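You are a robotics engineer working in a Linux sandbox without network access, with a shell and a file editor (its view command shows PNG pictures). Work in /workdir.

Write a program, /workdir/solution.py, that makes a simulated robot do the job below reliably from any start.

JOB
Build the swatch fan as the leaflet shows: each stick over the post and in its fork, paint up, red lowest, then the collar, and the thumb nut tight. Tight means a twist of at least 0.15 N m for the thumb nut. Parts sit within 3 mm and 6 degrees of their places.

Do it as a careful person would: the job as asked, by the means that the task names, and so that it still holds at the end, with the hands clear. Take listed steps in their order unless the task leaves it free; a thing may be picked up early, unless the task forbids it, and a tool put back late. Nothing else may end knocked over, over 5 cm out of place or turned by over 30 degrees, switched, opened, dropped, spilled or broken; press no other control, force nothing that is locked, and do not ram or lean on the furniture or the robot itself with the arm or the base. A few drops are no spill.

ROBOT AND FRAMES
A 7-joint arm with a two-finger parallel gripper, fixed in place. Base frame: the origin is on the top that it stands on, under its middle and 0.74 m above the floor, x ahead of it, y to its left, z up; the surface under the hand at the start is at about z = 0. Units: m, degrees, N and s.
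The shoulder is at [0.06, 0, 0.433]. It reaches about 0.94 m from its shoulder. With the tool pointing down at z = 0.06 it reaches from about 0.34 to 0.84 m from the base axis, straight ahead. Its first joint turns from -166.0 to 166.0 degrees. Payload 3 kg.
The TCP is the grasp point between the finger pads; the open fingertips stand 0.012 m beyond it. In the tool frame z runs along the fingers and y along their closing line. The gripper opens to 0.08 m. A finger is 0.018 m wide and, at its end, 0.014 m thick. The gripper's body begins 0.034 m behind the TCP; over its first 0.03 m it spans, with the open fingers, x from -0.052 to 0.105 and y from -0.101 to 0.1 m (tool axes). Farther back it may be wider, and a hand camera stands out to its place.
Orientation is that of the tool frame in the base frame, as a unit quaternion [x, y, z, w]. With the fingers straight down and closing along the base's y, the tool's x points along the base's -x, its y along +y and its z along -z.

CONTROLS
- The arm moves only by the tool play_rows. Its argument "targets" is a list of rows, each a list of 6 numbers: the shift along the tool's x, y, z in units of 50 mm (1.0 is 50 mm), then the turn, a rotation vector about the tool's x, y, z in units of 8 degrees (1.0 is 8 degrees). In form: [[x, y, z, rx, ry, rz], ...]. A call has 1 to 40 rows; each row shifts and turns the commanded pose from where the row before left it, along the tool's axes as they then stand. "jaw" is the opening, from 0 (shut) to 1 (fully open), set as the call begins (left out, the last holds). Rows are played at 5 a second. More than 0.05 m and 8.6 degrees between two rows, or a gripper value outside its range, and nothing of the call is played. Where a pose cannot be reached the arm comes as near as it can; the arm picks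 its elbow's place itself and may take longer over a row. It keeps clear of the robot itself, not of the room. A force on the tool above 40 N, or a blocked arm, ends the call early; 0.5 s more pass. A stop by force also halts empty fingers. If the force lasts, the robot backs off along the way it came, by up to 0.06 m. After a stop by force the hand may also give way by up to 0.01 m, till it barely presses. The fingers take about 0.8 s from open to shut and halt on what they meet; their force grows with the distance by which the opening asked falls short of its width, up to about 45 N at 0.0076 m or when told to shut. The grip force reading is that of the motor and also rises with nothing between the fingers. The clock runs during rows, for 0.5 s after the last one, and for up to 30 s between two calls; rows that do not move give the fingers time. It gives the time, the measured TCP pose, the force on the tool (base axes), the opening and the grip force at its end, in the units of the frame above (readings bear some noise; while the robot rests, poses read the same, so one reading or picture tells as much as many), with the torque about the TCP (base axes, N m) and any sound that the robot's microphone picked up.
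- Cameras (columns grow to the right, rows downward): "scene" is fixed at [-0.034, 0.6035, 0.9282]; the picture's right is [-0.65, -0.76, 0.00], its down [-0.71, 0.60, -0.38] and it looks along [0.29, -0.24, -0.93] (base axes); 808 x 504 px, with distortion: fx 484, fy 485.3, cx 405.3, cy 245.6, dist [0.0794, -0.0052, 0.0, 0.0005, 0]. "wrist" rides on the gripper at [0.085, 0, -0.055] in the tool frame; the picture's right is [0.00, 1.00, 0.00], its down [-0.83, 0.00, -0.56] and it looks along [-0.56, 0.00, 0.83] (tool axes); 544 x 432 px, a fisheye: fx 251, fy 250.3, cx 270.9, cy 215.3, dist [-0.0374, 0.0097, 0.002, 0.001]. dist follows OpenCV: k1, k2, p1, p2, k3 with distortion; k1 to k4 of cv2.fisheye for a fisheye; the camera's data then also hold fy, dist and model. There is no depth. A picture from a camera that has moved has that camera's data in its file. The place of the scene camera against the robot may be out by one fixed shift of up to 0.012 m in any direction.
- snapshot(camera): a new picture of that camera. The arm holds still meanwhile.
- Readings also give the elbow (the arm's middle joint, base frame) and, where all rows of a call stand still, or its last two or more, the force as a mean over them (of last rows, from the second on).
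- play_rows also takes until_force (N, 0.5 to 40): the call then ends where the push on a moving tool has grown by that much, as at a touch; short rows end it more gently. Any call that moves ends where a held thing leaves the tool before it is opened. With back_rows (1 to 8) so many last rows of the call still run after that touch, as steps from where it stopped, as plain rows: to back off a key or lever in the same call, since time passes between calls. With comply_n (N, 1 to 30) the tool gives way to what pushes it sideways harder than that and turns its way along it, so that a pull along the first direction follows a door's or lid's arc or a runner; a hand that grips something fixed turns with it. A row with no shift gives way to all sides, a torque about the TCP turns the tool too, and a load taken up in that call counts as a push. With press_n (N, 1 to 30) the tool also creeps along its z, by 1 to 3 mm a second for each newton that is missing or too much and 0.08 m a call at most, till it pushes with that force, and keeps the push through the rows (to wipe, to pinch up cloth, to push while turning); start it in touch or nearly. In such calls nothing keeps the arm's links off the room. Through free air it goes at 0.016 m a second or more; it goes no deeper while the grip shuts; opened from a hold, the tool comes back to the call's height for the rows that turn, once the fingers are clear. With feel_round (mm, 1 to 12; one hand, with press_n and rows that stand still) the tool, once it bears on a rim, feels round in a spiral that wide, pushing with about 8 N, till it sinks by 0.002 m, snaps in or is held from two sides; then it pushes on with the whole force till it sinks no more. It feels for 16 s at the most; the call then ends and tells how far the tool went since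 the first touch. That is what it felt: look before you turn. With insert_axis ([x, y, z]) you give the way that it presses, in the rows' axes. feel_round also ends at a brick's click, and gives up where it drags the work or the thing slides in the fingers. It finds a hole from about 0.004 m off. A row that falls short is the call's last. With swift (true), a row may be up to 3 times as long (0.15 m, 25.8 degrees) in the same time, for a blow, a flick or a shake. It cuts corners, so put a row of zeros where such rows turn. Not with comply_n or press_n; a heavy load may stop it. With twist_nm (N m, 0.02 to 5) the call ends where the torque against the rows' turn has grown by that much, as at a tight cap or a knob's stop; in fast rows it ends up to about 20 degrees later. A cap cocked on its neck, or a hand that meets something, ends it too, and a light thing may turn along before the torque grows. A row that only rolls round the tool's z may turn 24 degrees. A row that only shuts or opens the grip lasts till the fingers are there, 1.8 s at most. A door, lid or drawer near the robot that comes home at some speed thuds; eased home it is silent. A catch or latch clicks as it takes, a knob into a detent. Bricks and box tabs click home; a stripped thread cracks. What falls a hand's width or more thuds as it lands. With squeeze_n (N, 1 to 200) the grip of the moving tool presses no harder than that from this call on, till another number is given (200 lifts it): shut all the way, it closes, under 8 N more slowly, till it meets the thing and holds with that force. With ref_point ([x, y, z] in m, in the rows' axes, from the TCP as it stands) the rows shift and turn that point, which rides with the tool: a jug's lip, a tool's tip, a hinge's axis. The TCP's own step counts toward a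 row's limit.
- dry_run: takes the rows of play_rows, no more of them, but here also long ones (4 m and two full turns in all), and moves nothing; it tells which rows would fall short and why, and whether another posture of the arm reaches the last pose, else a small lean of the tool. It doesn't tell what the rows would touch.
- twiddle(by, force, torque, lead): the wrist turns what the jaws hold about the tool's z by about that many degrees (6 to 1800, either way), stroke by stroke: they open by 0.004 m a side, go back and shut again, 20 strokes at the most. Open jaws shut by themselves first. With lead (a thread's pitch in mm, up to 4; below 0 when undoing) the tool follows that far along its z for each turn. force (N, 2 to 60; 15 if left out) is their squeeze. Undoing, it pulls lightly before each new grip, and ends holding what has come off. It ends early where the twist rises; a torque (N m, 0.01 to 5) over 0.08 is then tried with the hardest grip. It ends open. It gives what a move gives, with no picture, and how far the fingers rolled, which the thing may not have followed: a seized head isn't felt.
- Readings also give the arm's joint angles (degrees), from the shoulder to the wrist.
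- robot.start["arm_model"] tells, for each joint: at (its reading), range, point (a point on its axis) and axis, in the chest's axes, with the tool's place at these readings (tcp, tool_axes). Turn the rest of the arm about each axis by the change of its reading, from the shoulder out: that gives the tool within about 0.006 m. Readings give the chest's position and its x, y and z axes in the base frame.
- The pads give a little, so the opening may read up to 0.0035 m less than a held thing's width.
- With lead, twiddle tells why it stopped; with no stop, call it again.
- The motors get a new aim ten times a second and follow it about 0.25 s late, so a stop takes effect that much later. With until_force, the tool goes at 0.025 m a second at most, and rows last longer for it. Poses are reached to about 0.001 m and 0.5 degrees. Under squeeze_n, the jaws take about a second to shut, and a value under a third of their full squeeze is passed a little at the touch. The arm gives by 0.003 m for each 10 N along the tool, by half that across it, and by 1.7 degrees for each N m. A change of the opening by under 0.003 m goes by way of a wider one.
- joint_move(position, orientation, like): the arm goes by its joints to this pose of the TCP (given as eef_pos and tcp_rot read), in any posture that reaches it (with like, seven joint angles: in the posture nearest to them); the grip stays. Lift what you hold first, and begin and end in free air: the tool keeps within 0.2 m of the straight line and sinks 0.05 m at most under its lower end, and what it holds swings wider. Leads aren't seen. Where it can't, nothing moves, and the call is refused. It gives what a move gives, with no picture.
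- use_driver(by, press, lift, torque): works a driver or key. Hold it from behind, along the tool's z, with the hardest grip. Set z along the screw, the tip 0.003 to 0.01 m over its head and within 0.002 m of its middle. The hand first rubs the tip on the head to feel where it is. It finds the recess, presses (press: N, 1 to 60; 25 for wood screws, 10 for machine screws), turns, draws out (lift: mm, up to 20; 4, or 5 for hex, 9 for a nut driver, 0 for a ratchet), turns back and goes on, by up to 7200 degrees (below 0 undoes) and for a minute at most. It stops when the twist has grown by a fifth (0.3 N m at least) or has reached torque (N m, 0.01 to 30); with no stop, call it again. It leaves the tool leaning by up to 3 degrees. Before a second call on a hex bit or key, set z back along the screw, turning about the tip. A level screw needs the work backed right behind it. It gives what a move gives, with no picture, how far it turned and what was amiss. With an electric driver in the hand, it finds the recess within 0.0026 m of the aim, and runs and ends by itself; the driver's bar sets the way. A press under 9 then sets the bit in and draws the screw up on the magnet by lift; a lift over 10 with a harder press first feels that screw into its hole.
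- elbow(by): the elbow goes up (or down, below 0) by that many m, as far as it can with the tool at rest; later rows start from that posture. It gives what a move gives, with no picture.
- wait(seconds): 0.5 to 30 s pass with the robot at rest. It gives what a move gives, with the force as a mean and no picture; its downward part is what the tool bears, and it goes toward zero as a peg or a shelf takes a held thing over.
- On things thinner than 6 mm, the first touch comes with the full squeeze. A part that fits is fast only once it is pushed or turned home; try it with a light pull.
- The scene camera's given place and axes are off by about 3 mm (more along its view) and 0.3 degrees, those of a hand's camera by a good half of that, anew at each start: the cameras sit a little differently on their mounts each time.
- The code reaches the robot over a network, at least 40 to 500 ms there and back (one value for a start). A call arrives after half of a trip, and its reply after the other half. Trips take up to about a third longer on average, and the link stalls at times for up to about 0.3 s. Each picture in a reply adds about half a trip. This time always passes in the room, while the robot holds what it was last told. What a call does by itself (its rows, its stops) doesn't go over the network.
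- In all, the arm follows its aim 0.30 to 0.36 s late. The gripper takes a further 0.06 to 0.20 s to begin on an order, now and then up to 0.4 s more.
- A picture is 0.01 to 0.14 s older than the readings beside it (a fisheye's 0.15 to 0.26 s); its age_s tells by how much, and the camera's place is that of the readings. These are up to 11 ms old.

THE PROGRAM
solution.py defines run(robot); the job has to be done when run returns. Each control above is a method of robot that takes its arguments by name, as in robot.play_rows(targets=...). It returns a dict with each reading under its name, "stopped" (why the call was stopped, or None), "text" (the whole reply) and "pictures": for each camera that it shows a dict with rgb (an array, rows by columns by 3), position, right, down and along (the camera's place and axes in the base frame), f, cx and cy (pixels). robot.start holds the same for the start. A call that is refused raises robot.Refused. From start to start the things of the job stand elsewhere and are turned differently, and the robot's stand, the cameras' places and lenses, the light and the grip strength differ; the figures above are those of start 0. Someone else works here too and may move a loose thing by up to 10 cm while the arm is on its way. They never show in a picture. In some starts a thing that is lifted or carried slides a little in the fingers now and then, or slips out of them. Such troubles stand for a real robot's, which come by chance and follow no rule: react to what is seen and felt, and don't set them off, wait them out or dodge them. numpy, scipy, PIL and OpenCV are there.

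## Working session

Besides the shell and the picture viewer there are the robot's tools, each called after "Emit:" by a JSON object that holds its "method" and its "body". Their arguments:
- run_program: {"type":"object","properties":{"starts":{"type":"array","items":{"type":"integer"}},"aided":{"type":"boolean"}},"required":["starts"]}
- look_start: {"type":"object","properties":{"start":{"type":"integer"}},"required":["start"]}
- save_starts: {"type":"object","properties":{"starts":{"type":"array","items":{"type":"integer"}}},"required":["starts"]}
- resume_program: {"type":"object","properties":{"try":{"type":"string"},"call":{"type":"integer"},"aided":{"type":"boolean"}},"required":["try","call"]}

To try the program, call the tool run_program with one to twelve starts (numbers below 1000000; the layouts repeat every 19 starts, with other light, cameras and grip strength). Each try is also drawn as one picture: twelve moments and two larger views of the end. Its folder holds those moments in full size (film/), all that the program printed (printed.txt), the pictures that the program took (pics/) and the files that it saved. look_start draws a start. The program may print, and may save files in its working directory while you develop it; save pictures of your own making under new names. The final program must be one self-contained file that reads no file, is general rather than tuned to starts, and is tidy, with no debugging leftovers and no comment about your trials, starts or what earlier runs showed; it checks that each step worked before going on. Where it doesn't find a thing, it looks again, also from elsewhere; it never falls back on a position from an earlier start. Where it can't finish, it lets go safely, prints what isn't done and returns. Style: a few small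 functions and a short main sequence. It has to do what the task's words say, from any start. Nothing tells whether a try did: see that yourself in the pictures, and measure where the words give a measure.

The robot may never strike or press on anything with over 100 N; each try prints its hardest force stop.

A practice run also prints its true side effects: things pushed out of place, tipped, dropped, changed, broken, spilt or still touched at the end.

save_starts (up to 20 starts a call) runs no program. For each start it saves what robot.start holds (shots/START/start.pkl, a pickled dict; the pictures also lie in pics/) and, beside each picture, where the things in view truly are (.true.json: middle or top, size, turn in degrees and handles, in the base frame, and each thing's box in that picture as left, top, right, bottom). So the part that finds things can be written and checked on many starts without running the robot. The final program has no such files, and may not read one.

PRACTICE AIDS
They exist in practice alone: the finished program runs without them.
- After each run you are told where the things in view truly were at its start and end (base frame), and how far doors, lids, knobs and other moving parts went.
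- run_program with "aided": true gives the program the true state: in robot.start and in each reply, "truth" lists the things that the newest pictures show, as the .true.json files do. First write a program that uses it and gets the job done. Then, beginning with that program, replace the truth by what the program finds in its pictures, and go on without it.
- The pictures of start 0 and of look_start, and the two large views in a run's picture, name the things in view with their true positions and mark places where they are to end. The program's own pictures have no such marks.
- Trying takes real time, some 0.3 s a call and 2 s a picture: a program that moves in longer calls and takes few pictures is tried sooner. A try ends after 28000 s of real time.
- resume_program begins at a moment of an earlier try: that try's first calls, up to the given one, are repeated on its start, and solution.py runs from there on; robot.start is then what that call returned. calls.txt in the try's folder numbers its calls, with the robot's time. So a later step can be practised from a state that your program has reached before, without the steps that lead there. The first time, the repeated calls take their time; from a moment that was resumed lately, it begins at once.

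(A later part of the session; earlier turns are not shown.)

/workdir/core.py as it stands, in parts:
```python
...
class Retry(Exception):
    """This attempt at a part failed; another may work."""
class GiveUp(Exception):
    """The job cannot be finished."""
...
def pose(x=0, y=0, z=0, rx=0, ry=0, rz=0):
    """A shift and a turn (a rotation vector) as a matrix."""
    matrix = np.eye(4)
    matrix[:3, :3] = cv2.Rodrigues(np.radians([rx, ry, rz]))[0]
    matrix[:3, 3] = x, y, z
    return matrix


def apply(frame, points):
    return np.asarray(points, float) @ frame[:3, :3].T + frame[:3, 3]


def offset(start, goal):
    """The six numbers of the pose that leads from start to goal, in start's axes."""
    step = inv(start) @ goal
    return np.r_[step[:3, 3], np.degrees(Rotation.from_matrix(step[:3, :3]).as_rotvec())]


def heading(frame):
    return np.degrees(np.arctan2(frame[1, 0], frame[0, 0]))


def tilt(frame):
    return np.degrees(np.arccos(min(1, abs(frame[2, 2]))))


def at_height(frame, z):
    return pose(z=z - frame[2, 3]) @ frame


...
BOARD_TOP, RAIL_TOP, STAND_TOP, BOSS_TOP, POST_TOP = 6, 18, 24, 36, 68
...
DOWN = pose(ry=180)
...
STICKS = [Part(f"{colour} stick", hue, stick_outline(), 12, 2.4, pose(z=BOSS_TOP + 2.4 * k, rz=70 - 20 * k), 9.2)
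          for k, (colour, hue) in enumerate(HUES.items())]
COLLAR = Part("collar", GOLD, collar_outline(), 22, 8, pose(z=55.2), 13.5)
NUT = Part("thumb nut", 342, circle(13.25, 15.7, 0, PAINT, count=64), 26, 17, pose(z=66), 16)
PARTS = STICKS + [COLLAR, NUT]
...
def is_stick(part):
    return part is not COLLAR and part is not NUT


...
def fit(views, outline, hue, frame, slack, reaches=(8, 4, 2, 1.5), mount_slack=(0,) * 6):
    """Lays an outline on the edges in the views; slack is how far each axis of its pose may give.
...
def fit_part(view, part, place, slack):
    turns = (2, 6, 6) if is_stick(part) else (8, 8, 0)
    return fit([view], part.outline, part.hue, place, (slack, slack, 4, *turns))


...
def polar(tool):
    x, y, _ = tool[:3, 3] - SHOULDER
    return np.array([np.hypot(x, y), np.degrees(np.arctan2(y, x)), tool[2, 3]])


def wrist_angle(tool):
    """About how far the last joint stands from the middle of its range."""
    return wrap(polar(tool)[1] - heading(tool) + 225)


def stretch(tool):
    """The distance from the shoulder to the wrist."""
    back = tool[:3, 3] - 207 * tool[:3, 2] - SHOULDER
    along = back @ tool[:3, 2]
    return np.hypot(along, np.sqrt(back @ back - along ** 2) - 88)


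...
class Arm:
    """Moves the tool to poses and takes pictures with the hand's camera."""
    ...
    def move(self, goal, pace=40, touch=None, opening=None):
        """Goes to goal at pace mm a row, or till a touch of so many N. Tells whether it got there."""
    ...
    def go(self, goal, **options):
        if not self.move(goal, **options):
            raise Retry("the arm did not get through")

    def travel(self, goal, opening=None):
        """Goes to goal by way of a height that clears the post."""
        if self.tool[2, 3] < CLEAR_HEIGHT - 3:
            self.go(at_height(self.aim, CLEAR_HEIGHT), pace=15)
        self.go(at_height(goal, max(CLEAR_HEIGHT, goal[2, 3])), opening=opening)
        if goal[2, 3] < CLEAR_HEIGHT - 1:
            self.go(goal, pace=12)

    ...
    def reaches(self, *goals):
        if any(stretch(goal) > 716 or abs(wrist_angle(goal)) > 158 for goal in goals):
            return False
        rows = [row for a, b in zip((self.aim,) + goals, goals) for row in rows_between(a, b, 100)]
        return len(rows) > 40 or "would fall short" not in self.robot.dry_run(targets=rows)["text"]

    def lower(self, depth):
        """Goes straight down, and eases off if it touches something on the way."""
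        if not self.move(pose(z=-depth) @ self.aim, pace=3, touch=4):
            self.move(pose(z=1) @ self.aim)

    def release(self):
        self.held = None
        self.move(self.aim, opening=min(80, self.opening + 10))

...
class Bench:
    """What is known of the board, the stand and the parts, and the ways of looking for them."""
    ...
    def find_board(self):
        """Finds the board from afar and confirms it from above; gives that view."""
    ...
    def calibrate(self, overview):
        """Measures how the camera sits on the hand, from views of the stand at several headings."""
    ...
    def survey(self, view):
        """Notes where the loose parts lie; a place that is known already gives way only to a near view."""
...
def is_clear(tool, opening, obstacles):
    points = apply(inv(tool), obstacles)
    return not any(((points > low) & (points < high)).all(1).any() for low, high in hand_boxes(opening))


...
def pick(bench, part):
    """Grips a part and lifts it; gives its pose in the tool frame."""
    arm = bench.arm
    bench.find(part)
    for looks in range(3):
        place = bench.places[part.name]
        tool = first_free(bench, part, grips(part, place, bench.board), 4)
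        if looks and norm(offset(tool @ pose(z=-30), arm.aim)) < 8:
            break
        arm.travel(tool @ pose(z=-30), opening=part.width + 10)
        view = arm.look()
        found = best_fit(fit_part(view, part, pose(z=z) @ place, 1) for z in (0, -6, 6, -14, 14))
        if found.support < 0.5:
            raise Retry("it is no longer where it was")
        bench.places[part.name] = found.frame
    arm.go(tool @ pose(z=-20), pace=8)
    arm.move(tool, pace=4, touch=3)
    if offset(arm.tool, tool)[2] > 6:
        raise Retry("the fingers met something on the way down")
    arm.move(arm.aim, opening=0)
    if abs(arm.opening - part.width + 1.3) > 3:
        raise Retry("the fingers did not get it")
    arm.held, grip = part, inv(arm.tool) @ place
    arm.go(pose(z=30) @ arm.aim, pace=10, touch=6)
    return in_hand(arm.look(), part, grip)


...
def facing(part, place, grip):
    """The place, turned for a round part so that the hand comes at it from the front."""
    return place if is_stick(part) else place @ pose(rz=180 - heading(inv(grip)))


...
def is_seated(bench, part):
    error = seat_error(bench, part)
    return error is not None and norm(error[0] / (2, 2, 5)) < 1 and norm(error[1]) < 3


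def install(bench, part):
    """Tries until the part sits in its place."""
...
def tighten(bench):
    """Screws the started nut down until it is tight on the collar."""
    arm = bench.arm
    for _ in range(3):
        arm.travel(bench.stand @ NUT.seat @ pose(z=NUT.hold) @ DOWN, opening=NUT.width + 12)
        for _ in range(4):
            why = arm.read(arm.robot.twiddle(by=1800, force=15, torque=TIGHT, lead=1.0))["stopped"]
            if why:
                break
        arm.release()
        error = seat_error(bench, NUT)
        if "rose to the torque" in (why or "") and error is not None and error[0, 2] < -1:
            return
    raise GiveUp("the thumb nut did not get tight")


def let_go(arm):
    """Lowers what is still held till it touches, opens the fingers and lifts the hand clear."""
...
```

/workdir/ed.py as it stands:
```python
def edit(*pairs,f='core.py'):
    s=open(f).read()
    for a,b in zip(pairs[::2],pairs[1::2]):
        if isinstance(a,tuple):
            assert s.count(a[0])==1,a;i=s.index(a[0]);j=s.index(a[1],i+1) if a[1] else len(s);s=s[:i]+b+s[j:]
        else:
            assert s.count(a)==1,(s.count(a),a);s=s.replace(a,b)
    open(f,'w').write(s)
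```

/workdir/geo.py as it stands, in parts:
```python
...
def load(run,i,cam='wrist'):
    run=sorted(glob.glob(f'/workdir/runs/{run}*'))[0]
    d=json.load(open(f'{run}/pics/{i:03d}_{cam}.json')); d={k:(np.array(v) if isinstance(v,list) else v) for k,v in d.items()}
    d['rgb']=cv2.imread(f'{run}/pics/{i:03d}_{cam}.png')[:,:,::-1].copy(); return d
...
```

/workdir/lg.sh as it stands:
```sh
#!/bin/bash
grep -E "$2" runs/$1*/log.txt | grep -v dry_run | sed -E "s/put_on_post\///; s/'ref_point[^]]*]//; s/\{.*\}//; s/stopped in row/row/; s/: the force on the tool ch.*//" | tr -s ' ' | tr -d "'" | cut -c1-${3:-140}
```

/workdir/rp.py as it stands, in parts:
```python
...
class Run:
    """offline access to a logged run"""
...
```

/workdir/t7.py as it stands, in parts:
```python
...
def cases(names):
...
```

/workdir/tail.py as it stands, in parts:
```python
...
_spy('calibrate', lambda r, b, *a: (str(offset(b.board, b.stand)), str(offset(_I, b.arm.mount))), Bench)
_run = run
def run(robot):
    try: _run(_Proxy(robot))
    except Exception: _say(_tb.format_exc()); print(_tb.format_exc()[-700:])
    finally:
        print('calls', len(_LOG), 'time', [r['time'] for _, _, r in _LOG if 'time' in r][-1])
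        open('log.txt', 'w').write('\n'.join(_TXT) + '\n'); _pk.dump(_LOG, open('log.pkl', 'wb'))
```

```bash
cd /workdir && cat > t9.py <<'E'
from t7 import *
S=collections.defaultdict(list)
for n,i,kind,p,v,T,r in cases(['013_start'+s for s in '29 36 30 27 24'.split()]):
    if kind in('pre','top') and is_stick(p):
        for s in(2,8):
            f=fit([v],p.outline,p.hue,T,(1,1,4,s,6,6));S[kind,s].append(offset(r.bench.board,f.frame)[3])
for k,a in S.items(): print(k,np.std(a).round(1),np.abs(a).max().round(1))
E
python3 t9.py; ./lg.sh 015_start37 "first_free|in_hand|pick play (11|10|3) " 130 | sed -n '7,26p'
```

```text
('top', 2) 0.1 0.5
('top', 8) 0.8 2.9
('pre', 2) 0.3 0.6
('pre', 8) 0.5 1.2
 > first_free (orange stick, place, [-56.5 201. 17.2 -0.1 0. -0.1], tool, [-16.5 201. 26.4 -0.1 0. -0.1])
 > first_free (orange stick, place, [-56. 201.1 18.3 -0. -0.2 -0.1], tool, [-16. 201.1 27.7 -0. -0.2 -0.1])
47 pick play 11 t=82 [304.6 642. 27.3] F [0.7, 0.7, -0.2] w 22.0 
48 pick play 3 t=83 [304.4 642.1 27.7] F [-0.2, 0.4, 0.0] w 10.7 
 > in_hand (orange stick, [-40.2 0.5 -8.4 0. 0.2 -0.4])
 > first_free (orange stick, place, [ 20.3 46.6 56.9 -13.7 21.7 56.8], tool, [33. 67. 55.8 -7.6 10.8 57.7])
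67 pick play 11 t=113 [356.7 512. 90.6] F [0.3, -0.1, 0.0] w 21.2 
68 pick play 3 t=114 [355.2 512.6 84.6] F [-0.6, -0.3, 0.1] w 21.2 
 > first_free (orange stick, place, [ 20.1 48.8 61.2 -14.3 23.3 56. ], tool, [ 34. 70.3 58.9 -14.3 23.3 56. ])
71 pick play 3 t=117 [355.1 512.4 90.5] F [-0.8, 0.0, 0.2] w 21.2 
73 pick play 3 t=120 [361.3 521.9 86. ] F [0.7, 0.8, -0.1] w 21.2 
 > first_free (orange stick, place, [ 19.6 48.2 64.3 -14.6 24.4 55.7], tool, [ 41.3 81.5 54.1 -14.6 24.4 55.7])
76 pick play 3 t=122 [360.5 522.6 90.9] F [0.2, -0.3, -0.6] w 21.2 
77 pick play 3 t=124 [368. 533.3 90.4] F [-1.1, -0.7, -0.6] w 21.2 
78 pick play 3 t=125 [367.5 533.1 80.6] F [-1.0, 0.1, -0.1] w 21.2 
81 pick play 10 t=130 [362.7 522.5 57.3] F [0.3, -0.1, 0.6] w 21.2 row 9
82 pick play 3 t=131 [362.8 522.6 57.6] F [0.5, 0.3, 0.3] w 0.1 
 > first_free (orange stick, place, [ 18.4 48.1 57.3 -13.3 21.8 54.9], tool, [ 32. 68.9 55.8 -13.1 14.9 55.9])
92 pick play 3 t=148 [355.3 517.8 84.2] F [-0.4, -0.2, -0.1] w 22.2 
 > first_free (orange stick, place, [ 18. 50.1 60.7 -14. 23.2 54.1], tool, [ 32.6 71.1 58.4 -14. 23.2 54.1])
```

```bash
cd /workdir && python3 - <<'E'
from ed import edit
edit(('def fit_part(','# ------'),'''def fit_part(view, part, place, slack):
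    return fit([view], part.outline, part.hue, place, (slack, slack, 4, 8, 8, 6 * is_stick(part)))


''',
('def grips(','def pick('),'''def grip_spots(part, place, board):
    """Where and how the fingers may meet a part, each with a cost."""
    if is_stick(part):
        for x in (40, 50, 60, 36, 72, 24, 86):
            yield abs(x - 44) / 4 + 12 * (abs(x - 48) > 15), place @ pose(x, 0, part.hold - 8)
        return
    level = np.cross(place[:3, 2], (0, 0, 1)) * (tilt(place) > 10)
    for angle, shift in product(range(-180, 180, 15), (0, -5, 5)):
        spot = pose(*apply(place, (0, 0, part.hold - 8)), rz=heading(board) + angle) @ pose(shift)
        yield abs(angle) / 30 + 40 * abs(level @ spot[:3, 0]) + 5 * abs(shift), spot


def grips(part, place, board):
    """Poses of the tool for gripping a part, the handiest first."""
    leans = (0, 3, -3, 6, -6, 12, -12, 18, -18, 24, -24)
    hands = [(1.5 * abs(roll) + abs(pitch), pose(rx=roll, ry=pitch) @ pose(z=8 - abs(roll) / 15) @ DOWN)
             for roll, pitch in product(leans, leans)]
    options = [(cost + more, spot @ hand) for cost, spot in grip_spots(part, place, board) for more, hand in hands]
    return [tool for _, tool in sorted(options, key=lambda option: option[0])]


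def first_free(bench, part, tools):
    """The first of these poses that is in reach and clear; level fingers may stop a little short of it."""
    obstacles = bench.obstacles(but=part)
    for tool in tools:
        short = tool @ pose(z=min(0, 40 * abs(tool[2, 1]) - 4))
        if is_clear(short, part.width + 10, obstacles) and bench.arm.reaches(tool @ pose(z=-70), tool):
            return tool
    raise Retry("the hand finds no room for it")


''',
'grips(part, place, bench.board), 4)','grips(part, place, bench.board))',
('def lay_down(','def facing('),'''def free_spots(bench, part):
    """Places where a part can lie and be gripped well: for a stick, the rails first."""
    reach = 61 * is_stick(part)
    if is_stick(part):
        spots = [pose(x, side * y, RAIL_TOP) for x in (-55, -40, -70) for y in (155, 201, 247, 293) for side in (1, -1)]
        spots += [pose(-80, -reach * side, BOARD_TOP, rz=90 * side) for side in (1, -1)]
    else:
        spots = [pose(x, y, BOARD_TOP) for x in (-75, -120) for y in (-20, -70, 100, -120, 150)]
    obstacles = bench.obstacles(but=part)
    for spot in (bench.board @ spot for spot in spots):
        upright = spot @ pose(40 * is_stick(part), 0, part.hold) @ DOWN
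        x, y, z = apply(inv(spot), obstacles).T
        taken = (abs(x - reach) < reach + 16) & (abs(y) < 20) & (z > 0.5)
        if not taken.any() and polar(upright)[0] > 260 and stretch(upright) < 705:
            yield spot


def lay_down(bench, part, grip):
    """Sets a badly gripped part down for a better grip."""
    arm = bench.arm
    tool = first_free(bench, part, [facing(part, spot, grip) @ inv(grip) for spot in free_spots(bench, part)])
    arm.travel(pose(z=15) @ tool)
    arm.lower(17)
    bench.places[part.name] = arm.tool @ grip
    arm.release()
    arm.go(arm.aim @ pose(z=-30), pace=10)


''',
'abs(self.joints[4]) > 90','abs(self.joints[4]) > 125')
E
cat > t9.py <<'E'
from rp import *
r=Run('015_start36');b=r.bench
b.places={p.name:b.stand@p.seat for p in STICKS};r.arm.reaches=lambda *g:not any(stretch(x)>716 or abs(wrist_angle(x))>158 for x in g)
for p in(COLLAR,NUT):
  for x,y,z in[(85,-106-p.width/2,6),(85,-125,6),(45,-125,6),(45,125,6),(120,0,6),(135,-30,6),(-26-p.width/2,0,6),(0,200,6),(0,122,6),(-10,50,24),(20,-200,6)]:
    t=time.time();T=b.stand@pose(x,y,z)
    try: o=offset(T,first_free(b,p,grips(p,T,b.board))@DOWN).round()[[0,1,3,4,5]]
    except Retry: o=None
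    print(p.name[:3],(x,y),o,'%.1fs'%(time.time()-t))
E
python3 t9.py | tr -s ' '
```

```text
col (85, -117.0) None 1.3s
col (85, -125) None 1.4s
col (45, -125) [ -1. -2. 9. -16. 60.] 0.1s
col (45, 125) None 1.2s
col (120, 0) None 1.2s
col (135, -30) None 1.3s
col (-37.0, 0) [ -2. -0. 0. -18. 0.] 0.1s
col (0, 200) [-0. -0. 0. -0. 0.] 0.0s
col (0, 122) [ -0. -0. 2. -2. -90.] 0.0s
col (-10, 50) [ 0. 0. -0. -0. -15.] 0.0s
col (20, -200) [ -3. -0. 0. -24. 0.] 0.1s
thu (85, -119.0) None 1.6s
thu (85, -125) None 2.2s
thu (45, -125) [ -1. -2. 12. -15. 74.] 0.2s
thu (45, 125) None 1.8s
thu (120, 0) None 1.9s
thu (135, -30) None 1.7s
thu (-39.0, 0) [ -2. -0. 0. -12. 0.] 0.1s
thu (0, 200) [-0. -0. 0. -0. 0.] 0.0s
thu (0, 122) [ -1. -0. 5. -5. -90.] 0.1s
thu (-10, 50) [ 0. 0. -0. -0. -15.] 0.0s
thu (20, -200) [-5. -0. 0. -0. 0.] 0.2s
```

```bash
cd /workdir && ./lg.sh 013_start27 "first_free \('green"; python3 - <<'E'
from ed import edit
edit('''    leans = (0, 3, -3, 6, -6, 12, -12, 18, -18, 24, -24)
''','''    leans = (0, 3, -3, 6, -6, 12, -12, 18, -18, 24)
''','product(leans, leans)','product(leans + (-24,), leans + (32,))')
E
python3 t9.py | tr -s ' ' | grep -E "\((85|120|135|45, 125)"; python3 - <<'E'
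import pickle,re
for n in '012_start21 012_start25 012_start31 013_start27'.split():
    print(n,[re.sub(' +',' ',l[16:75]) for l in open(f'/workdir/runs/{n}/log.txt') if re.search(r"first_free \('%s"%('collar' if '27' in n else 'thumb'),l)][:2])
E
```

```text
 > first_free (green stick, place, [-55.6 294.4 17. 0.1 -0.2 -0.1], tool, [-15.7 292.2 24.8 18.1 -0.2 -0.1])
 > first_free (green stick, place, [-54.5 294.4 17.1 0.2 -0.7 -0.3], tool, [-14.6 292. 25.2 18.2 -0.7 -0.2])
 > first_free (green stick, place, [-54.5 294.4 17.1 0.2 -0.7 -0.3], tool, [-14.5 198.1 24.9 18. -0.2 0.1])
 > first_free (green stick, place, [-55.5 201. 16.7 -0. 0. -0.1], tool, [-15.5 201. 25.9 -0. 0. -0.1])
 > first_free (green stick, place, [-55.2 201. 18.4 -0.2 -0.1 -0.1], tool, [-15.3 200.9 27.7 -0.2 -0.1 -0.1])
col (85, -117.0) None 1.4s
col (85, -125) None 1.6s
col (45, 125) None 1.2s
col (120, 0) None 1.2s
col (135, -30) None 1.3s
thu (85, -119.0) None 1.3s
thu (85, -125) None 1.4s
thu (45, 125) None 1.2s
thu (120, 0) None 1.2s
thu (135, -30) None 1.3s
012_start21 ["('thumb nut', 'place', '[-165.1 -118.8 9.4 0.1 -9.6", "('thumb nut', 'place', '[-194.9 -76.1 1.9 -1.8 -10.9"]
012_start25 ["('thumb nut', 'place', '[ -96.6 -287.4 11.4 -0.8 -0.8", "('thumb nut', 'place', '[ -54.7 -246.3 11.1 -0.5 -1.7"]
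012_start31 ["('thumb nut', 'place', '[-129.1 99.3 9.9 0.1 -1.2", "('thumb nut', 'place', '[-61.4 96.1 9.9 0.4 -1.6 -0."]
013_start27 ["('collar', 'place', '[-129.2 104.5 6.6 -1.1 0.1 ", "('collar', 'place', '[-105.5 180.9 6.1 0.6 0.7 "]
```

```bash
cd /workdir && python3 - <<'E'
from ed import edit
edit('product(leans + (-24,), leans + (32,))','product(leans + (-24,), leans)',
'arm.go(pose(z=30) @ arm.aim, pace=10, touch=6)','arm.go(pose(z=30 + 2 * tilt(place)) @ arm.aim, pace=10, touch=6)',
('def run(robot):',''),'''def inspect(bench):
    """Checks that every stick still lies in its fork."""
    strays = [stick.name for stick in STICKS if not is_seated(bench, stick)]
    if strays:
        raise GiveUp(f"not seen in place at the end: {', '.join(strays)}")


def run(robot):
    arm = Arm(robot)
    bench = Bench(arm)
    try:
        overview = bench.find_board()
        bench.calibrate(overview)
        bench.survey(overview)
        for part in PARTS:
            install(bench, part)
        tighten(bench)
        inspect(bench)
        print("The fan is built and the thumb nut is tight.")
    except (GiveUp, Retry, robot.Refused) as trouble:
        let_go(arm)
        steps = [part.name for part in PARTS] + ["tightening", "final check"]
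        print(f"Stopped: {trouble}. Not done: {', '.join(steps[len(bench.done):])}.")
    arm.move(at_height(arm.aim, 220))
''',
'''error[0, 2] < -1:
            return
''','''error[0, 2] < -1:
            bench.done.append("tightening")
            return
''')
edit("_run = run\n","""_SUP = {}
def _sup(name, callers):
    f = globals()[name]
    def g(*a, **k):
        r = f(*a, **k); fr = _sys._getframe(1); p = fr.f_locals.get('part')
        if fr.f_code.co_name in callers: _SUP.setdefault(fr.f_code.co_name + ' ' + (p.name.split()[-1] if p else ''), []).append((round(float(r.support), 2), len(_LOG) - 1))
        return r
    globals()[name] = g
_sup('fit', ('seat_error', 'track_stand', 'calibrate')); _sup('best_fit', ('pick', 'approach', 'in_hand'))
_run = run
""","_pk.dump(_LOG, open('log.pkl', 'wb'))","_pk.dump(_LOG, open('log.pkl', 'wb')); _pk.dump(_SUP, open('sup.pkl', 'wb'))",f='tail.py')
E
cat > sup.py <<'E'
import pickle,glob,sys,collections,numpy as np
S=collections.defaultdict(list)
for d in sum((glob.glob(f'runs/{a}*') for a in sys.argv[1:]),[]):
    for k,v in pickle.load(open(d+'/sup.pkl','rb')).items(): S[k]+=[(s,d[14:],i) for s,i in v]
for k,v in sorted(S.items()): v.sort();print(k,len(v),'med',v[len(v)//2][0],*['%.2f@%s/%d'%x for x in v[:7]])
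E
echo "    inspect(bench)" > one.txt; python3 mk.py 013_start29 10 one.txt; df -h /workdir | tail -1
```

```text
runs/013_start29 321
/dev/vda        252G  3.9G   78G   5% /
```

```bash
cd /workdir && cat core.py tail.py > solution.py; python3 -c "import solution"
```

```text
(no output)
```

Emit:
{"method": "run_program", "body": {"starts": [38,39,40,41,60,79,98,45,47,52,55,57]}}

```text
start 38: the program ran to its end; ended at 570 s after 310 calls; force stops 0; side effects: none; picture: runs/017_start38/film.png
truly, at the start (base frame, m): red swatch stick middle [0.276, 0.193, 0.021], turned -90.0 degrees; orange swatch stick middle [0.276, 0.641, 0.021], turned -90.0 degrees; yellow swatch stick middle [0.276, 0.285, 0.021], turned -90.0 degrees; green swatch stick middle [0.276, 0.733, 0.021], turned -90.0 degrees; teal swatch stick middle [0.276, 0.147, 0.021], turned -90.0 degrees; blue swatch stick middle [0.276, 0.595, 0.021], turned -90.0 degrees; purple swatch stick middle [0.276, 0.687, 0.021], turned -90.0 degrees; pink swatch stick middle [0.276, 0.239, 0.021], turned -90.0 degrees; gold collar middle [0.142, 0.637, 0.01], turned -76.0 degrees; thumb nut middle [0.104, 0.369, 0.013], turned -5.0 degrees; leaflet middle [0.539, 0.405, 0.133], turned -89.0 degrees; pink towel middle [0.312, -0.029, 0.027], its own corners [[0.26, 0.063, 0.003], [0.349, -0.032, 0.003], [0.232, -0.116, 0.006], [0.368, 0.084, 0.003]], 21% lying open; swatch stand middle [0.31, 0.44, 0.037], turned -90.0 degrees
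truly, at the end (base frame, m): red swatch stick middle [0.291, 0.498, 0.039], turned -20.0 degrees; orange swatch stick middle [0.31, 0.487, 0.041], turned -40.0 degrees; yellow swatch stick middle [0.324, 0.471, 0.044], turned -60.0 degrees; green swatch stick middle [0.331, 0.451, 0.046], turned -80.0 degrees; teal swatch stick middle [0.331, 0.43, 0.048], turned -100.0 degrees; blue swatch stick middle [0.324, 0.41, 0.051], turned -120.0 degrees; purple swatch stick middle [0.31, 0.394, 0.053], turned -141.0 degrees; pink swatch stick middle [0.291, 0.384, 0.056], turned -161.0 degrees; gold collar middle [0.271, 0.441, 0.06], turned -75.0 degrees; thumb nut middle [0.271, 0.441, 0.072], turned 6.0 degrees; swatch stand middle [0.311, 0.441, 0.037], turned -90.0 degrees; black work board middle [0.265, 0.44, 0.009], turned -90.0 degrees; leaflet middle [0.539, 0.405, 0.133], turned -89.0 degrees
The fan is built and the thumb nut is tight.
calls 311 time 570.0

start 39: the program ran to its end; ended at 638 s after 307 calls; force stops 0; side effects: none; picture: runs/017_start39/film.png
truly, at the start (base frame, m): red swatch stick middle [0.326, 0.243, 0.021], turned -90.0 degrees; orange swatch stick middle [0.326, 0.691, 0.021], turned -90.0 degrees; yellow swatch stick middle [0.326, 0.335, 0.021], turned -90.0 degrees; green swatch stick middle [0.326, 0.783, 0.021], turned -90.0 degrees; teal swatch stick middle [0.326, 0.197, 0.021], turned -90.0 degrees; blue swatch stick middle [0.326, 0.645, 0.021], turned -90.0 degrees; purple swatch stick middle [0.326, 0.737, 0.021], turned -90.0 degrees; pink swatch stick middle [0.326, 0.289, 0.021], turned -90.0 degrees; gold collar middle [0.318, 0.272, 0.01], turned -160.0 degrees; thumb nut middle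 [0.206, 0.532, 0.015], turned -97.0 degrees; black work board middle [0.315, 0.49, 0.009], turned -90.0 degrees; swatch stand middle [0.36, 0.49, 0.037], turned -90.0 degrees; leaflet middle [0.595, 0.475, 0.133], turned -89.0 degrees
truly, at the end (base frame, m): red swatch stick middle [0.337, 0.546, 0.039], turned -19.0 degrees; orange swatch stick middle [0.356, 0.535, 0.041], turned -39.0 degrees; yellow swatch stick middle [0.37, 0.519, 0.044], turned -59.0 degrees; green swatch stick middle [0.378, 0.499, 0.046], turned -79.0 degrees; teal swatch stick middle [0.378, 0.479, 0.048], turned -99.0 degrees; blue swatch stick middle [0.371, 0.459, 0.051], turned -119.0 degrees; purple swatch stick middle [0.358, 0.442, 0.053], turned -139.0 degrees; pink swatch stick middle [0.34, 0.431, 0.056], turned -159.0 degrees; thumb nut middle [0.318, 0.488, 0.072], turned -103.0 degrees; swatch stand middle [0.358, 0.489, 0.037], turned -89.0 degrees; black work board middle [0.315, 0.49, 0.009], turned -90.0 degrees; leaflet middle [0.595, 0.475, 0.133], turned -89.0 degrees
The fan is built and the thumb nut is tight.
calls 308 time 638.1

start 40: the program ran to its end; ended at 537 s after 307 calls; force stops 0; side effects: none; picture: runs/017_start40/film.png
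truly, at the start (base frame, m): red swatch stick middle [0.243, -0.276, 0.021], turned 180.0 degrees; orange swatch stick middle [0.691, -0.276, 0.021], turned 180.0 degrees; yellow swatch stick middle [0.335, -0.276, 0.021], turned 180.0 degrees; green swatch stick middle [0.783, -0.276, 0.021], turned 180.0 degrees; teal swatch stick middle [0.197, -0.276, 0.021], turned 180.0 degrees; blue swatch stick middle [0.645, -0.276, 0.021], turned 180.0 degrees; purple swatch stick middle [0.737, -0.276, 0.021], turned 180.0 degrees; pink swatch stick middle [0.289, -0.276, 0.021], turned 180.0 degrees; gold collar middle [0.25, -0.191, 0.01], turned -33.0 degrees; thumb nut middle [0.372, -0.106, 0.014], turned 144.0 degrees; black work board middle [0.49, -0.265, 0.009], turned -180.0 degrees; swatch stand middle [0.49, -0.31, 0.037], turned 180.0 degrees
truly, at the end (base frame, m): red swatch stick middle [0.546, -0.29, 0.039], turned -109.0 degrees; orange swatch stick middle [0.535, -0.308, 0.041], turned -129.0 degrees; yellow swatch stick middle [0.519, -0.323, 0.044], turned -150.0 degrees; green swatch stick middle [0.5, -0.33, 0.046], turned -169.0 degrees; teal swatch stick middle [0.479, -0.33, 0.048], turned 170.0 degrees; blue swatch stick middle [0.459, -0.323, 0.051], turned 150.0 degrees; purple swatch stick middle [0.442, -0.31, 0.053], turned 130.0 degrees; pink swatch stick middle [0.431, -0.291, 0.056], turned 110.0 degrees; gold collar middle [0.488, -0.27, 0.06], turned -32.0 degrees; thumb nut middle [0.488, -0.27, 0.072], turned 153.0 degrees; swatch stand middle [0.489, -0.31, 0.037], turned -179.0 degrees; black work board middle [0.49, -0.265, 0.009], turned 180.0 degrees; leaflet middle [0.424, -0.539, 0.133], turned 178.0 degrees
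The fan is built and the thumb nut is tight.
calls 308 time 537.0

start 41: the program ran to its end; ended at 678 s after 306 calls; force stops 0; side effects: none; picture: runs/017_start41/film.png
truly, at the start (base frame, m): red swatch stick middle [0.143, -0.276, 0.021], turned 180.0 degrees; orange swatch stick middle [0.591, -0.276, 0.021], turned 180.0 degrees; yellow swatch stick middle [0.235, -0.276, 0.021], turned 180.0 degrees; green swatch stick middle [0.683, -0.276, 0.021], turned 180.0 degrees; teal swatch stick middle [0.097, -0.276, 0.021], turned 180.0 degrees; blue swatch stick middle [0.545, -0.276, 0.021], turned 180.0 degrees; purple swatch stick middle [0.637, -0.276, 0.021], turned 180.0 degrees; pink swatch stick middle [0.189, -0.276, 0.021], turned 180.0 degrees; gold collar middle [0.756, -0.227, 0.004], turned -70.0 degrees; thumb nut middle [0.476, -0.168, 0.015], turned 40.0 degrees; swatch stand middle [0.39, -0.31, 0.037], turned 180.0 degrees; black work board middle [0.39, -0.265, 0.009], turned 180.0 degrees; leaflet middle [0.343, -0.542, 0.133], turned -178.0 degrees
truly, at the end (base frame, m): red swatch stick middle [0.447, -0.29, 0.039], turned -110.0 degrees; orange swatch stick middle [0.436, -0.308, 0.041], turned -130.0 degrees; yellow swatch stick middle [0.421, -0.322, 0.044], turned -150.0 degrees; green swatch stick middle [0.4, -0.329, 0.046], turned -171.0 degrees; teal swatch stick middle [0.379, -0.329, 0.048], turned 170.0 degrees; blue swatch stick middle [0.36, -0.322, 0.051], turned 150.0 degrees; purple swatch stick middle [0.344, -0.308, 0.053], turned 129.0 degrees; pink swatch stick middle [0.333, -0.29, 0.056], turned 109.0 degrees; gold collar middle [0.39, -0.269, 0.06], turned -69.0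 degrees; thumb nut middle [0.39, -0.269, 0.072], turned 56.0 degrees; swatch stand middle [0.39, -0.309, 0.037], turned 180.0 degrees; black work board middle [0.39, -0.265, 0.009], turned 180.0 degrees; leaflet middle [0.343, -0.542, 0.133], turned -178.0 degrees
The fan is built and the thumb nut is tight.
calls 307 time 677.8

start 60: the program ran to its end; ended at 640 s after 308 calls; force stops 0; side effects: none; picture: runs/017_start60/film.png
truly, at the start (base frame, m): red swatch stick middle [0.143, -0.276, 0.021], turned 180.0 degrees; orange swatch stick middle [0.591, -0.276, 0.021], turned 180.0 degrees; yellow swatch stick middle [0.235, -0.276, 0.021], turned 180.0 degrees; green swatch stick middle [0.683, -0.276, 0.021], turned 180.0 degrees; teal swatch stick middle [0.097, -0.276, 0.021], turned 180.0 degrees; blue swatch stick middle [0.545, -0.276, 0.021], turned 180.0 degrees; purple swatch stick middle [0.637, -0.276, 0.021], turned 180.0 degrees; pink swatch stick middle [0.189, -0.276, 0.021], turned 180.0 degrees; gold collar middle [0.756, -0.227, 0.004], turned -70.0 degrees; thumb nut middle [0.476, -0.168, 0.015], turned 40.0 degrees; black work board middle [0.39, -0.265, 0.009], turned 180.0 degrees; swatch stand middle [0.39, -0.31, 0.037], turned 180.0 degrees
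truly, at the end (base frame, m): red swatch stick middle [0.446, -0.29, 0.039], turned -109.0 degrees; orange swatch stick middle [0.436, -0.309, 0.041], turned -130.0 degrees; yellow swatch stick middle [0.421, -0.323, 0.044], turned -149.0 degrees; green swatch stick middle [0.4, -0.33, 0.046], turned -170.0 degrees; teal swatch stick middle [0.379, -0.33, 0.048], turned 170.0 degrees; blue swatch stick middle [0.359, -0.322, 0.051], turned 150.0 degrees; purple swatch stick middle [0.343, -0.309, 0.053], turned 131.0 degrees; pink swatch stick middle [0.332, -0.291, 0.056], turned 110.0 degrees; thumb nut middle [0.389, -0.27, 0.072], turned 48.0 degrees; swatch stand middle [0.389, -0.31, 0.037], turned -180.0 degrees; black work board middle [0.39, -0.265, 0.009], turned 180.0 degrees; leaflet middle [0.343, -0.542, 0.133], turned -178.0 degrees
green stick: it slipped out of the fingers; trying again
The fan is built and the thumb nut is tight.
calls 309 time 640.3

start 79: the program ran to its end; ended at 654 s after 296 calls; force stops 0; side effects: none; picture: runs/017_start79/film.png
truly, at the start (base frame, m): red swatch stick middle [0.143, -0.276, 0.021], turned 180.0 degrees; orange swatch stick middle [0.591, -0.276, 0.021], turned 180.0 degrees; yellow swatch stick middle [0.235, -0.276, 0.021], turned 180.0 degrees; green swatch stick middle [0.683, -0.276, 0.021], turned 180.0 degrees; teal swatch stick middle [0.097, -0.276, 0.021], turned 180.0 degrees; blue swatch stick middle [0.545, -0.276, 0.021], turned 180.0 degrees; purple swatch stick middle [0.637, -0.276, 0.021], turned 180.0 degrees; pink swatch stick middle [0.189, -0.276, 0.021], turned 180.0 degrees; gold collar middle [0.756, -0.227, 0.004], turned -70.0 degrees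; thumb nut middle [0.476, -0.168, 0.015], turned 40.0 degrees; swatch stand middle [0.39, -0.31, 0.037], turned 180.0 degrees; black work board middle [0.39, -0.265, 0.009], turned 180.0 degrees; leaflet middle [0.343, -0.542, 0.133], turned -178.0 degrees
truly, at the end (base frame, m): red swatch stick middle [0.446, -0.29, 0.039], turned -110.0 degrees; orange swatch stick middle [0.437, -0.309, 0.041], turned -130.0 degrees; yellow swatch stick middle [0.42, -0.323, 0.044], turned -150.0 degrees; green swatch stick middle [0.4, -0.329, 0.046], turned -170.0 degrees; teal swatch stick middle [0.378, -0.33, 0.048], turned 170.0 degrees; blue swatch stick middle [0.359, -0.322, 0.051], turned 150.0 degrees; purple swatch stick middle [0.343, -0.309, 0.053], turned 131.0 degrees; pink swatch stick middle [0.332, -0.29, 0.056], turned 110.0 degrees; thumb nut middle [0.389, -0.269, 0.072], turned 68.0 degrees; swatch stand middle [0.389, -0.309, 0.037], turned -180.0 degrees; black work board middle [0.39, -0.265, 0.009], turned 180.0 degrees; leaflet middle [0.343, -0.542, 0.133], turned -178.0 degrees
thumb nut: it is no longer where it was; trying again
The fan is built and the thumb nut is tight.
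calls 297 time 653.6

start 98: the program ran to its end; ended at 568 s after 320 calls; force stops 0; side effects: none; picture: runs/017_start98/film.png
truly, at the start (base frame, m): red swatch stick middle [0.143, -0.276, 0.021], turned 180.0 degrees; orange swatch stick middle [0.591, -0.276, 0.021], turned 180.0 degrees; yellow swatch stick middle [0.235, -0.276, 0.021], turned 180.0 degrees; green swatch stick middle [0.683, -0.276, 0.021], turned 180.0 degrees; teal swatch stick middle [0.097, -0.276, 0.021], turned 180.0 degrees; blue swatch stick middle [0.545, -0.276, 0.021], turned 180.0 degrees; purple swatch stick middle [0.637, -0.276, 0.021], turned 180.0 degrees; pink swatch stick middle [0.189, -0.276, 0.021], turned 180.0 degrees; gold collar middle [0.756, -0.227, 0.004], turned -70.0 degrees; thumb nut middle [0.476, -0.168, 0.015], turned 40.0 degrees; leaflet middle [0.343, -0.542, 0.133], turned -178.0 degrees; swatch stand middle [0.39, -0.31, 0.037], turned 180.0 degrees; black work board middle [0.39, -0.265, 0.009], turned 180.0 degrees
truly, at the end (base frame, m): red swatch stick middle [0.448, -0.29, 0.039], turned -111.0 degrees; orange swatch stick middle [0.437, -0.309, 0.041], turned -131.0 degrees; yellow swatch stick middle [0.421, -0.322, 0.044], turned -151.0 degrees; green swatch stick middle [0.401, -0.33, 0.046], turned -170.0 degrees; teal swatch stick middle [0.38, -0.329, 0.048], turned 170.0 degrees; blue swatch stick middle [0.361, -0.322, 0.051], turned 150.0 degrees; purple swatch stick middle [0.344, -0.308, 0.053], turned 129.0 degrees; pink swatch stick middle [0.334, -0.289, 0.056], turned 109.0 degrees; thumb nut middle [0.391, -0.27, 0.072], turned 50.0 degrees; swatch stand middle [0.391, -0.31, 0.037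], turned 179.0 degrees; black work board middle [0.39, -0.265, 0.009], turned 180.0 degrees; leaflet middle [0.343, -0.542, 0.133], turned -178.0 degrees
collar: it is no longer where it was; trying again
The fan is built and the thumb nut is tight.
calls 321 time 568.3

start 45: the program ran to its end; ended at 620 s after 306 calls; force stops 0; side effects: none; picture: runs/017_start45/film.png
truly, at the start (base frame, m): red swatch stick middle [0.402, -0.059, 0.021], turned -135.0 degrees; orange swatch stick middle [0.719, 0.258, 0.021], turned -135.0 degrees; yellow swatch stick middle [0.467, 0.006, 0.021], turned -135.0 degrees; green swatch stick middle [0.784, 0.323, 0.021], turned -135.0 degrees; teal swatch stick middle [0.37, -0.091, 0.021], turned -135.0 degrees; blue swatch stick middle [0.687, 0.225, 0.021], turned -135.0 degrees; purple swatch stick middle [0.752, 0.29, 0.021], turned -135.0 degrees; pink swatch stick middle [0.435, -0.026, 0.021], turned -135.0 degrees; gold collar middle [0.404, 0.083, 0.01], turned 151.0 degrees; thumb nut middle [0.476, 0.265, 0.012], turned -151.0 degrees
truly, at the end (base frame, m): red swatch stick middle [0.628, 0.146, 0.039], turned -66.0 degrees; orange swatch stick middle [0.633, 0.127, 0.041], turned -86.0 degrees; yellow swatch stick middle [0.63, 0.105, 0.044], turned -105.0 degrees; green swatch stick middle [0.621, 0.086, 0.046], turned -126.0 degrees; teal swatch stick middle [0.606, 0.071, 0.048], turned -146.0 degrees; blue swatch stick middle [0.587, 0.062, 0.051], turned -166.0 degrees; purple swatch stick middle [0.566, 0.061, 0.053], turned 174.0 degrees; pink swatch stick middle [0.545, 0.067, 0.056], turned 154.0 degrees; thumb nut middle [0.572, 0.122, 0.072], turned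 -147.0 degrees; swatch stand middle [0.6, 0.093, 0.037], turned -136.0 degrees; black work board middle [0.569, 0.124, 0.009], turned -135.0 degrees; leaflet middle [0.778, -0.055, 0.133], turned -137.0 degrees
The fan is built and the thumb nut is tight.
calls 307 time 619.5

start 47: the program ran to its end; ended at 632 s after 333 calls; force stops 0; side effects: none; picture: runs/017_start47/film.png
truly, at the start (base frame, m): red swatch stick middle [0.326, 0.243, 0.021], turned -90.0 degrees; orange swatch stick middle [0.326, 0.691, 0.021], turned -90.0 degrees; yellow swatch stick middle [0.326, 0.335, 0.021], turned -90.0 degrees; green swatch stick middle [0.326, 0.783, 0.021], turned -90.0 degrees; teal swatch stick middle [0.326, 0.197, 0.021], turned -90.0 degrees; blue swatch stick middle [0.326, 0.645, 0.021], turned -90.0 degrees; purple swatch stick middle [0.326, 0.737, 0.021], turned -90.0 degrees; pink swatch stick middle [0.326, 0.289, 0.021], turned -90.0 degrees; gold collar middle [0.134, 0.43, 0.004], turned -21.0 degrees; thumb nut middle [0.219, 0.261, 0.015], turned 75.0 degrees; pink towel middle [0.362, 0.021, 0.027], its own corners [[0.31, 0.113, 0.003], [0.399, 0.018, 0.003], [0.282, -0.066, 0.006], [0.418, 0.134, 0.003]], 21% lying open
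truly, at the end (base frame, m): red swatch stick middle [0.341, 0.547, 0.039], turned -20.0 degrees; orange swatch stick middle [0.358, 0.536, 0.041], turned -40.0 degrees; yellow swatch stick middle [0.373, 0.521, 0.044], turned -60.0 degrees; green swatch stick middle [0.379, 0.5, 0.046], turned -80.0 degrees; teal swatch stick middle [0.38, 0.479, 0.048], turned -100.0 degrees; blue swatch stick middle [0.373, 0.459, 0.051], turned -120.0 degrees; purple swatch stick middle [0.359, 0.443, 0.053], turned -140.0 degrees; pink swatch stick middle [0.341, 0.432, 0.056], turned -160.0 degrees; thumb nut middle [0.32, 0.489, 0.072], turned 55.0 degrees; swatch stand middle [0.36, 0.489, 0.037], turned -90.0 degrees; black work board middle [0.315, 0.49, 0.009], turned -90.0 degrees; leaflet middle [0.595, 0.484, 0.133], turned -91.0 degrees
thumb nut: it slipped out of the fingers; trying again
The fan is built and the thumb nut is tight.
calls 334 time 631.5

start 52: the program ran to its end; ended at 619 s after 280 calls; force stops 0; side effects: none; picture: runs/017_start52/film.png
truly, at the start (base frame, m): red swatch stick middle [0.326, 0.143, 0.021], turned -90.0 degrees; orange swatch stick middle [0.326, 0.591, 0.021], turned -90.0 degrees; yellow swatch stick middle [0.326, 0.235, 0.021], turned -90.0 degrees; green swatch stick middle [0.326, 0.683, 0.021], turned -90.0 degrees; teal swatch stick middle [0.326, 0.097, 0.021], turned -90.0 degrees; blue swatch stick middle [0.326, 0.545, 0.021], turned -90.0 degrees; purple swatch stick middle [0.326, 0.637, 0.021], turned -90.0 degrees; pink swatch stick middle [0.326, 0.189, 0.021], turned -90.0 degrees; gold collar middle [0.424, 0.628, 0.01], turned 64.0 degrees; thumb nut middle [0.186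, 0.45, 0.015], turned 94.0 degrees; pink towel middle [0.362, -0.079, 0.027], its own corners [[0.31, 0.013, 0.003], [0.399, -0.082, 0.003], [0.282, -0.166, 0.006], [0.418, 0.034, 0.003]], 21% lying open; leaflet middle [0.592, 0.424, 0.133], turned -91.0 degrees
truly, at the end (base frame, m): red swatch stick middle [0.342, 0.447, 0.039], turned -20.0 degrees; orange swatch stick middle [0.36, 0.437, 0.041], turned -40.0 degrees; yellow swatch stick middle [0.374, 0.42, 0.044], turned -60.0 degrees; green swatch stick middle [0.381, 0.4, 0.046], turned -80.0 degrees; teal swatch stick middle [0.381, 0.379, 0.048], turned -100.0 degrees; blue swatch stick middle [0.373, 0.359, 0.051], turned -120.0 degrees; purple swatch stick middle [0.359, 0.343, 0.053], turned -141.0 degrees; pink swatch stick middle [0.341, 0.333, 0.056], turned -161.0 degrees; thumb nut middle [0.32, 0.39, 0.072], turned 35.0 degrees; swatch stand middle [0.36, 0.39, 0.037], turned -90.0 degrees; black work board middle [0.315, 0.39, 0.009], turned -90.0 degrees; leaflet middle [0.592, 0.424, 0.133], turned -91.0 degrees
The fan is built and the thumb nut is tight.
calls 281 time 619.1

start 55: the program ran to its end; ended at 553 s after 300 calls; force stops 0; side effects: none; picture: runs/017_start55/film.png
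truly, at the start (base frame, m): red swatch stick middle [0.367, -0.023, 0.021], turned -135.0 degrees; orange swatch stick middle [0.684, 0.293, 0.021], turned -135.0 degrees; yellow swatch stick middle [0.432, 0.042, 0.021], turned -135.0 degrees; green swatch stick middle [0.749, 0.359, 0.021], turned -135.0 degrees; teal swatch stick middle [0.334, -0.056, 0.021], turned -135.0 degrees; blue swatch stick middle [0.651, 0.261, 0.021], turned -135.0 degrees; purple swatch stick middle [0.716, 0.326, 0.021], turned -135.0 degrees; pink swatch stick middle [0.4, 0.009, 0.021], turned -135.0 degrees; gold collar middle [0.48, -0.054, 0.01], turned 170.0 degrees; thumb nut middle [0.53, 0.31, 0.015], turned 139.0 degrees; black work board middle [0.534, 0.159, 0.009], turned -135.0 degrees; swatch stand middle [0.566, 0.127, 0.037], turned -135.0 degrees; leaflet middle [0.746, -0.021, 0.133], turned -136.0 degrees
truly, at the end (base frame, m): red swatch stick middle [0.588, 0.181, 0.039], turned -64.0 degrees; orange swatch stick middle [0.594, 0.16, 0.041], turned -84.0 degrees; yellow swatch stick middle [0.593, 0.139, 0.044], turned -104.0 degrees; green swatch stick middle [0.584, 0.12, 0.046], turned -123.0 degrees; teal swatch stick middle [0.57, 0.105, 0.048], turned -144.0 degrees; blue swatch stick middle [0.55, 0.096, 0.051], turned -164.0 degrees; purple swatch stick middle [0.529, 0.093, 0.053], turned 176.0 degrees; pink swatch stick middle [0.509, 0.098, 0.056], turned 157.0 degrees; gold collar middle [0.533, 0.154, 0.06], turned 156.0 degrees; thumb nut middle [0.533, 0.154, 0.072], turned 153.0 degrees; swatch stand middle [0.562, 0.126, 0.037], turned -133.0 degrees; black work board middle [0.534, 0.159, 0.009], turned -135.0 degrees; leaflet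 middle [0.746, -0.021, 0.133], turned -136.0 degrees
collar: it slipped out of the fingers; trying again
The fan is built and the thumb nut is tight.
calls 301 time 552.8

start 57: the program ran to its end; ended at 617 s after 310 calls; force stops 0; side effects: none; picture: runs/017_start57/film.png
truly, at the start (base frame, m): red swatch stick middle [0.276, 0.193, 0.021], turned -90.0 degrees; orange swatch stick middle [0.276, 0.641, 0.021], turned -90.0 degrees; yellow swatch stick middle [0.276, 0.285, 0.021], turned -90.0 degrees; green swatch stick middle [0.276, 0.733, 0.021], turned -90.0 degrees; teal swatch stick middle [0.276, 0.147, 0.021], turned -90.0 degrees; blue swatch stick middle [0.276, 0.595, 0.021], turned -90.0 degrees; purple swatch stick middle [0.276, 0.687, 0.021], turned -90.0 degrees; pink swatch stick middle [0.276, 0.239, 0.021], turned -90.0 degrees; gold collar middle [0.142, 0.637, 0.01], turned -76.0 degrees; thumb nut middle [0.104, 0.369, 0.013], turned -5.0 degrees; black work board middle [0.265, 0.44, 0.009], turned -90.0 degrees; swatch stand middle [0.31, 0.44, 0.037], turned -90.0 degrees
truly, at the end (base frame, m): red swatch stick middle [0.288, 0.497, 0.039], turned -20.0 degrees; orange swatch stick middle [0.306, 0.486, 0.041], turned -40.0 degrees; yellow swatch stick middle [0.32, 0.47, 0.044], turned -60.0 degrees; green swatch stick middle [0.328, 0.451, 0.046], turned -80.0 degrees; teal swatch stick middle [0.328, 0.43, 0.048], turned -100.0 degrees; blue swatch stick middle [0.32, 0.409, 0.051], turned -120.0 degrees; purple swatch stick middle [0.307, 0.393, 0.053], turned -140.0 degrees; pink swatch stick middle [0.288, 0.383, 0.056], turned -160.0 degrees; thumb nut middle [0.267, 0.439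, 0.072], turned -13.0 degrees; swatch stand middle [0.307, 0.44, 0.037], turned -90.0 degrees; black work board middle [0.265, 0.44, 0.009], turned -90.0 degrees; leaflet middle [0.539, 0.405, 0.133], turned -89.0 degrees
The fan is built and the thumb nut is tight.
calls 311 time 616.5
```

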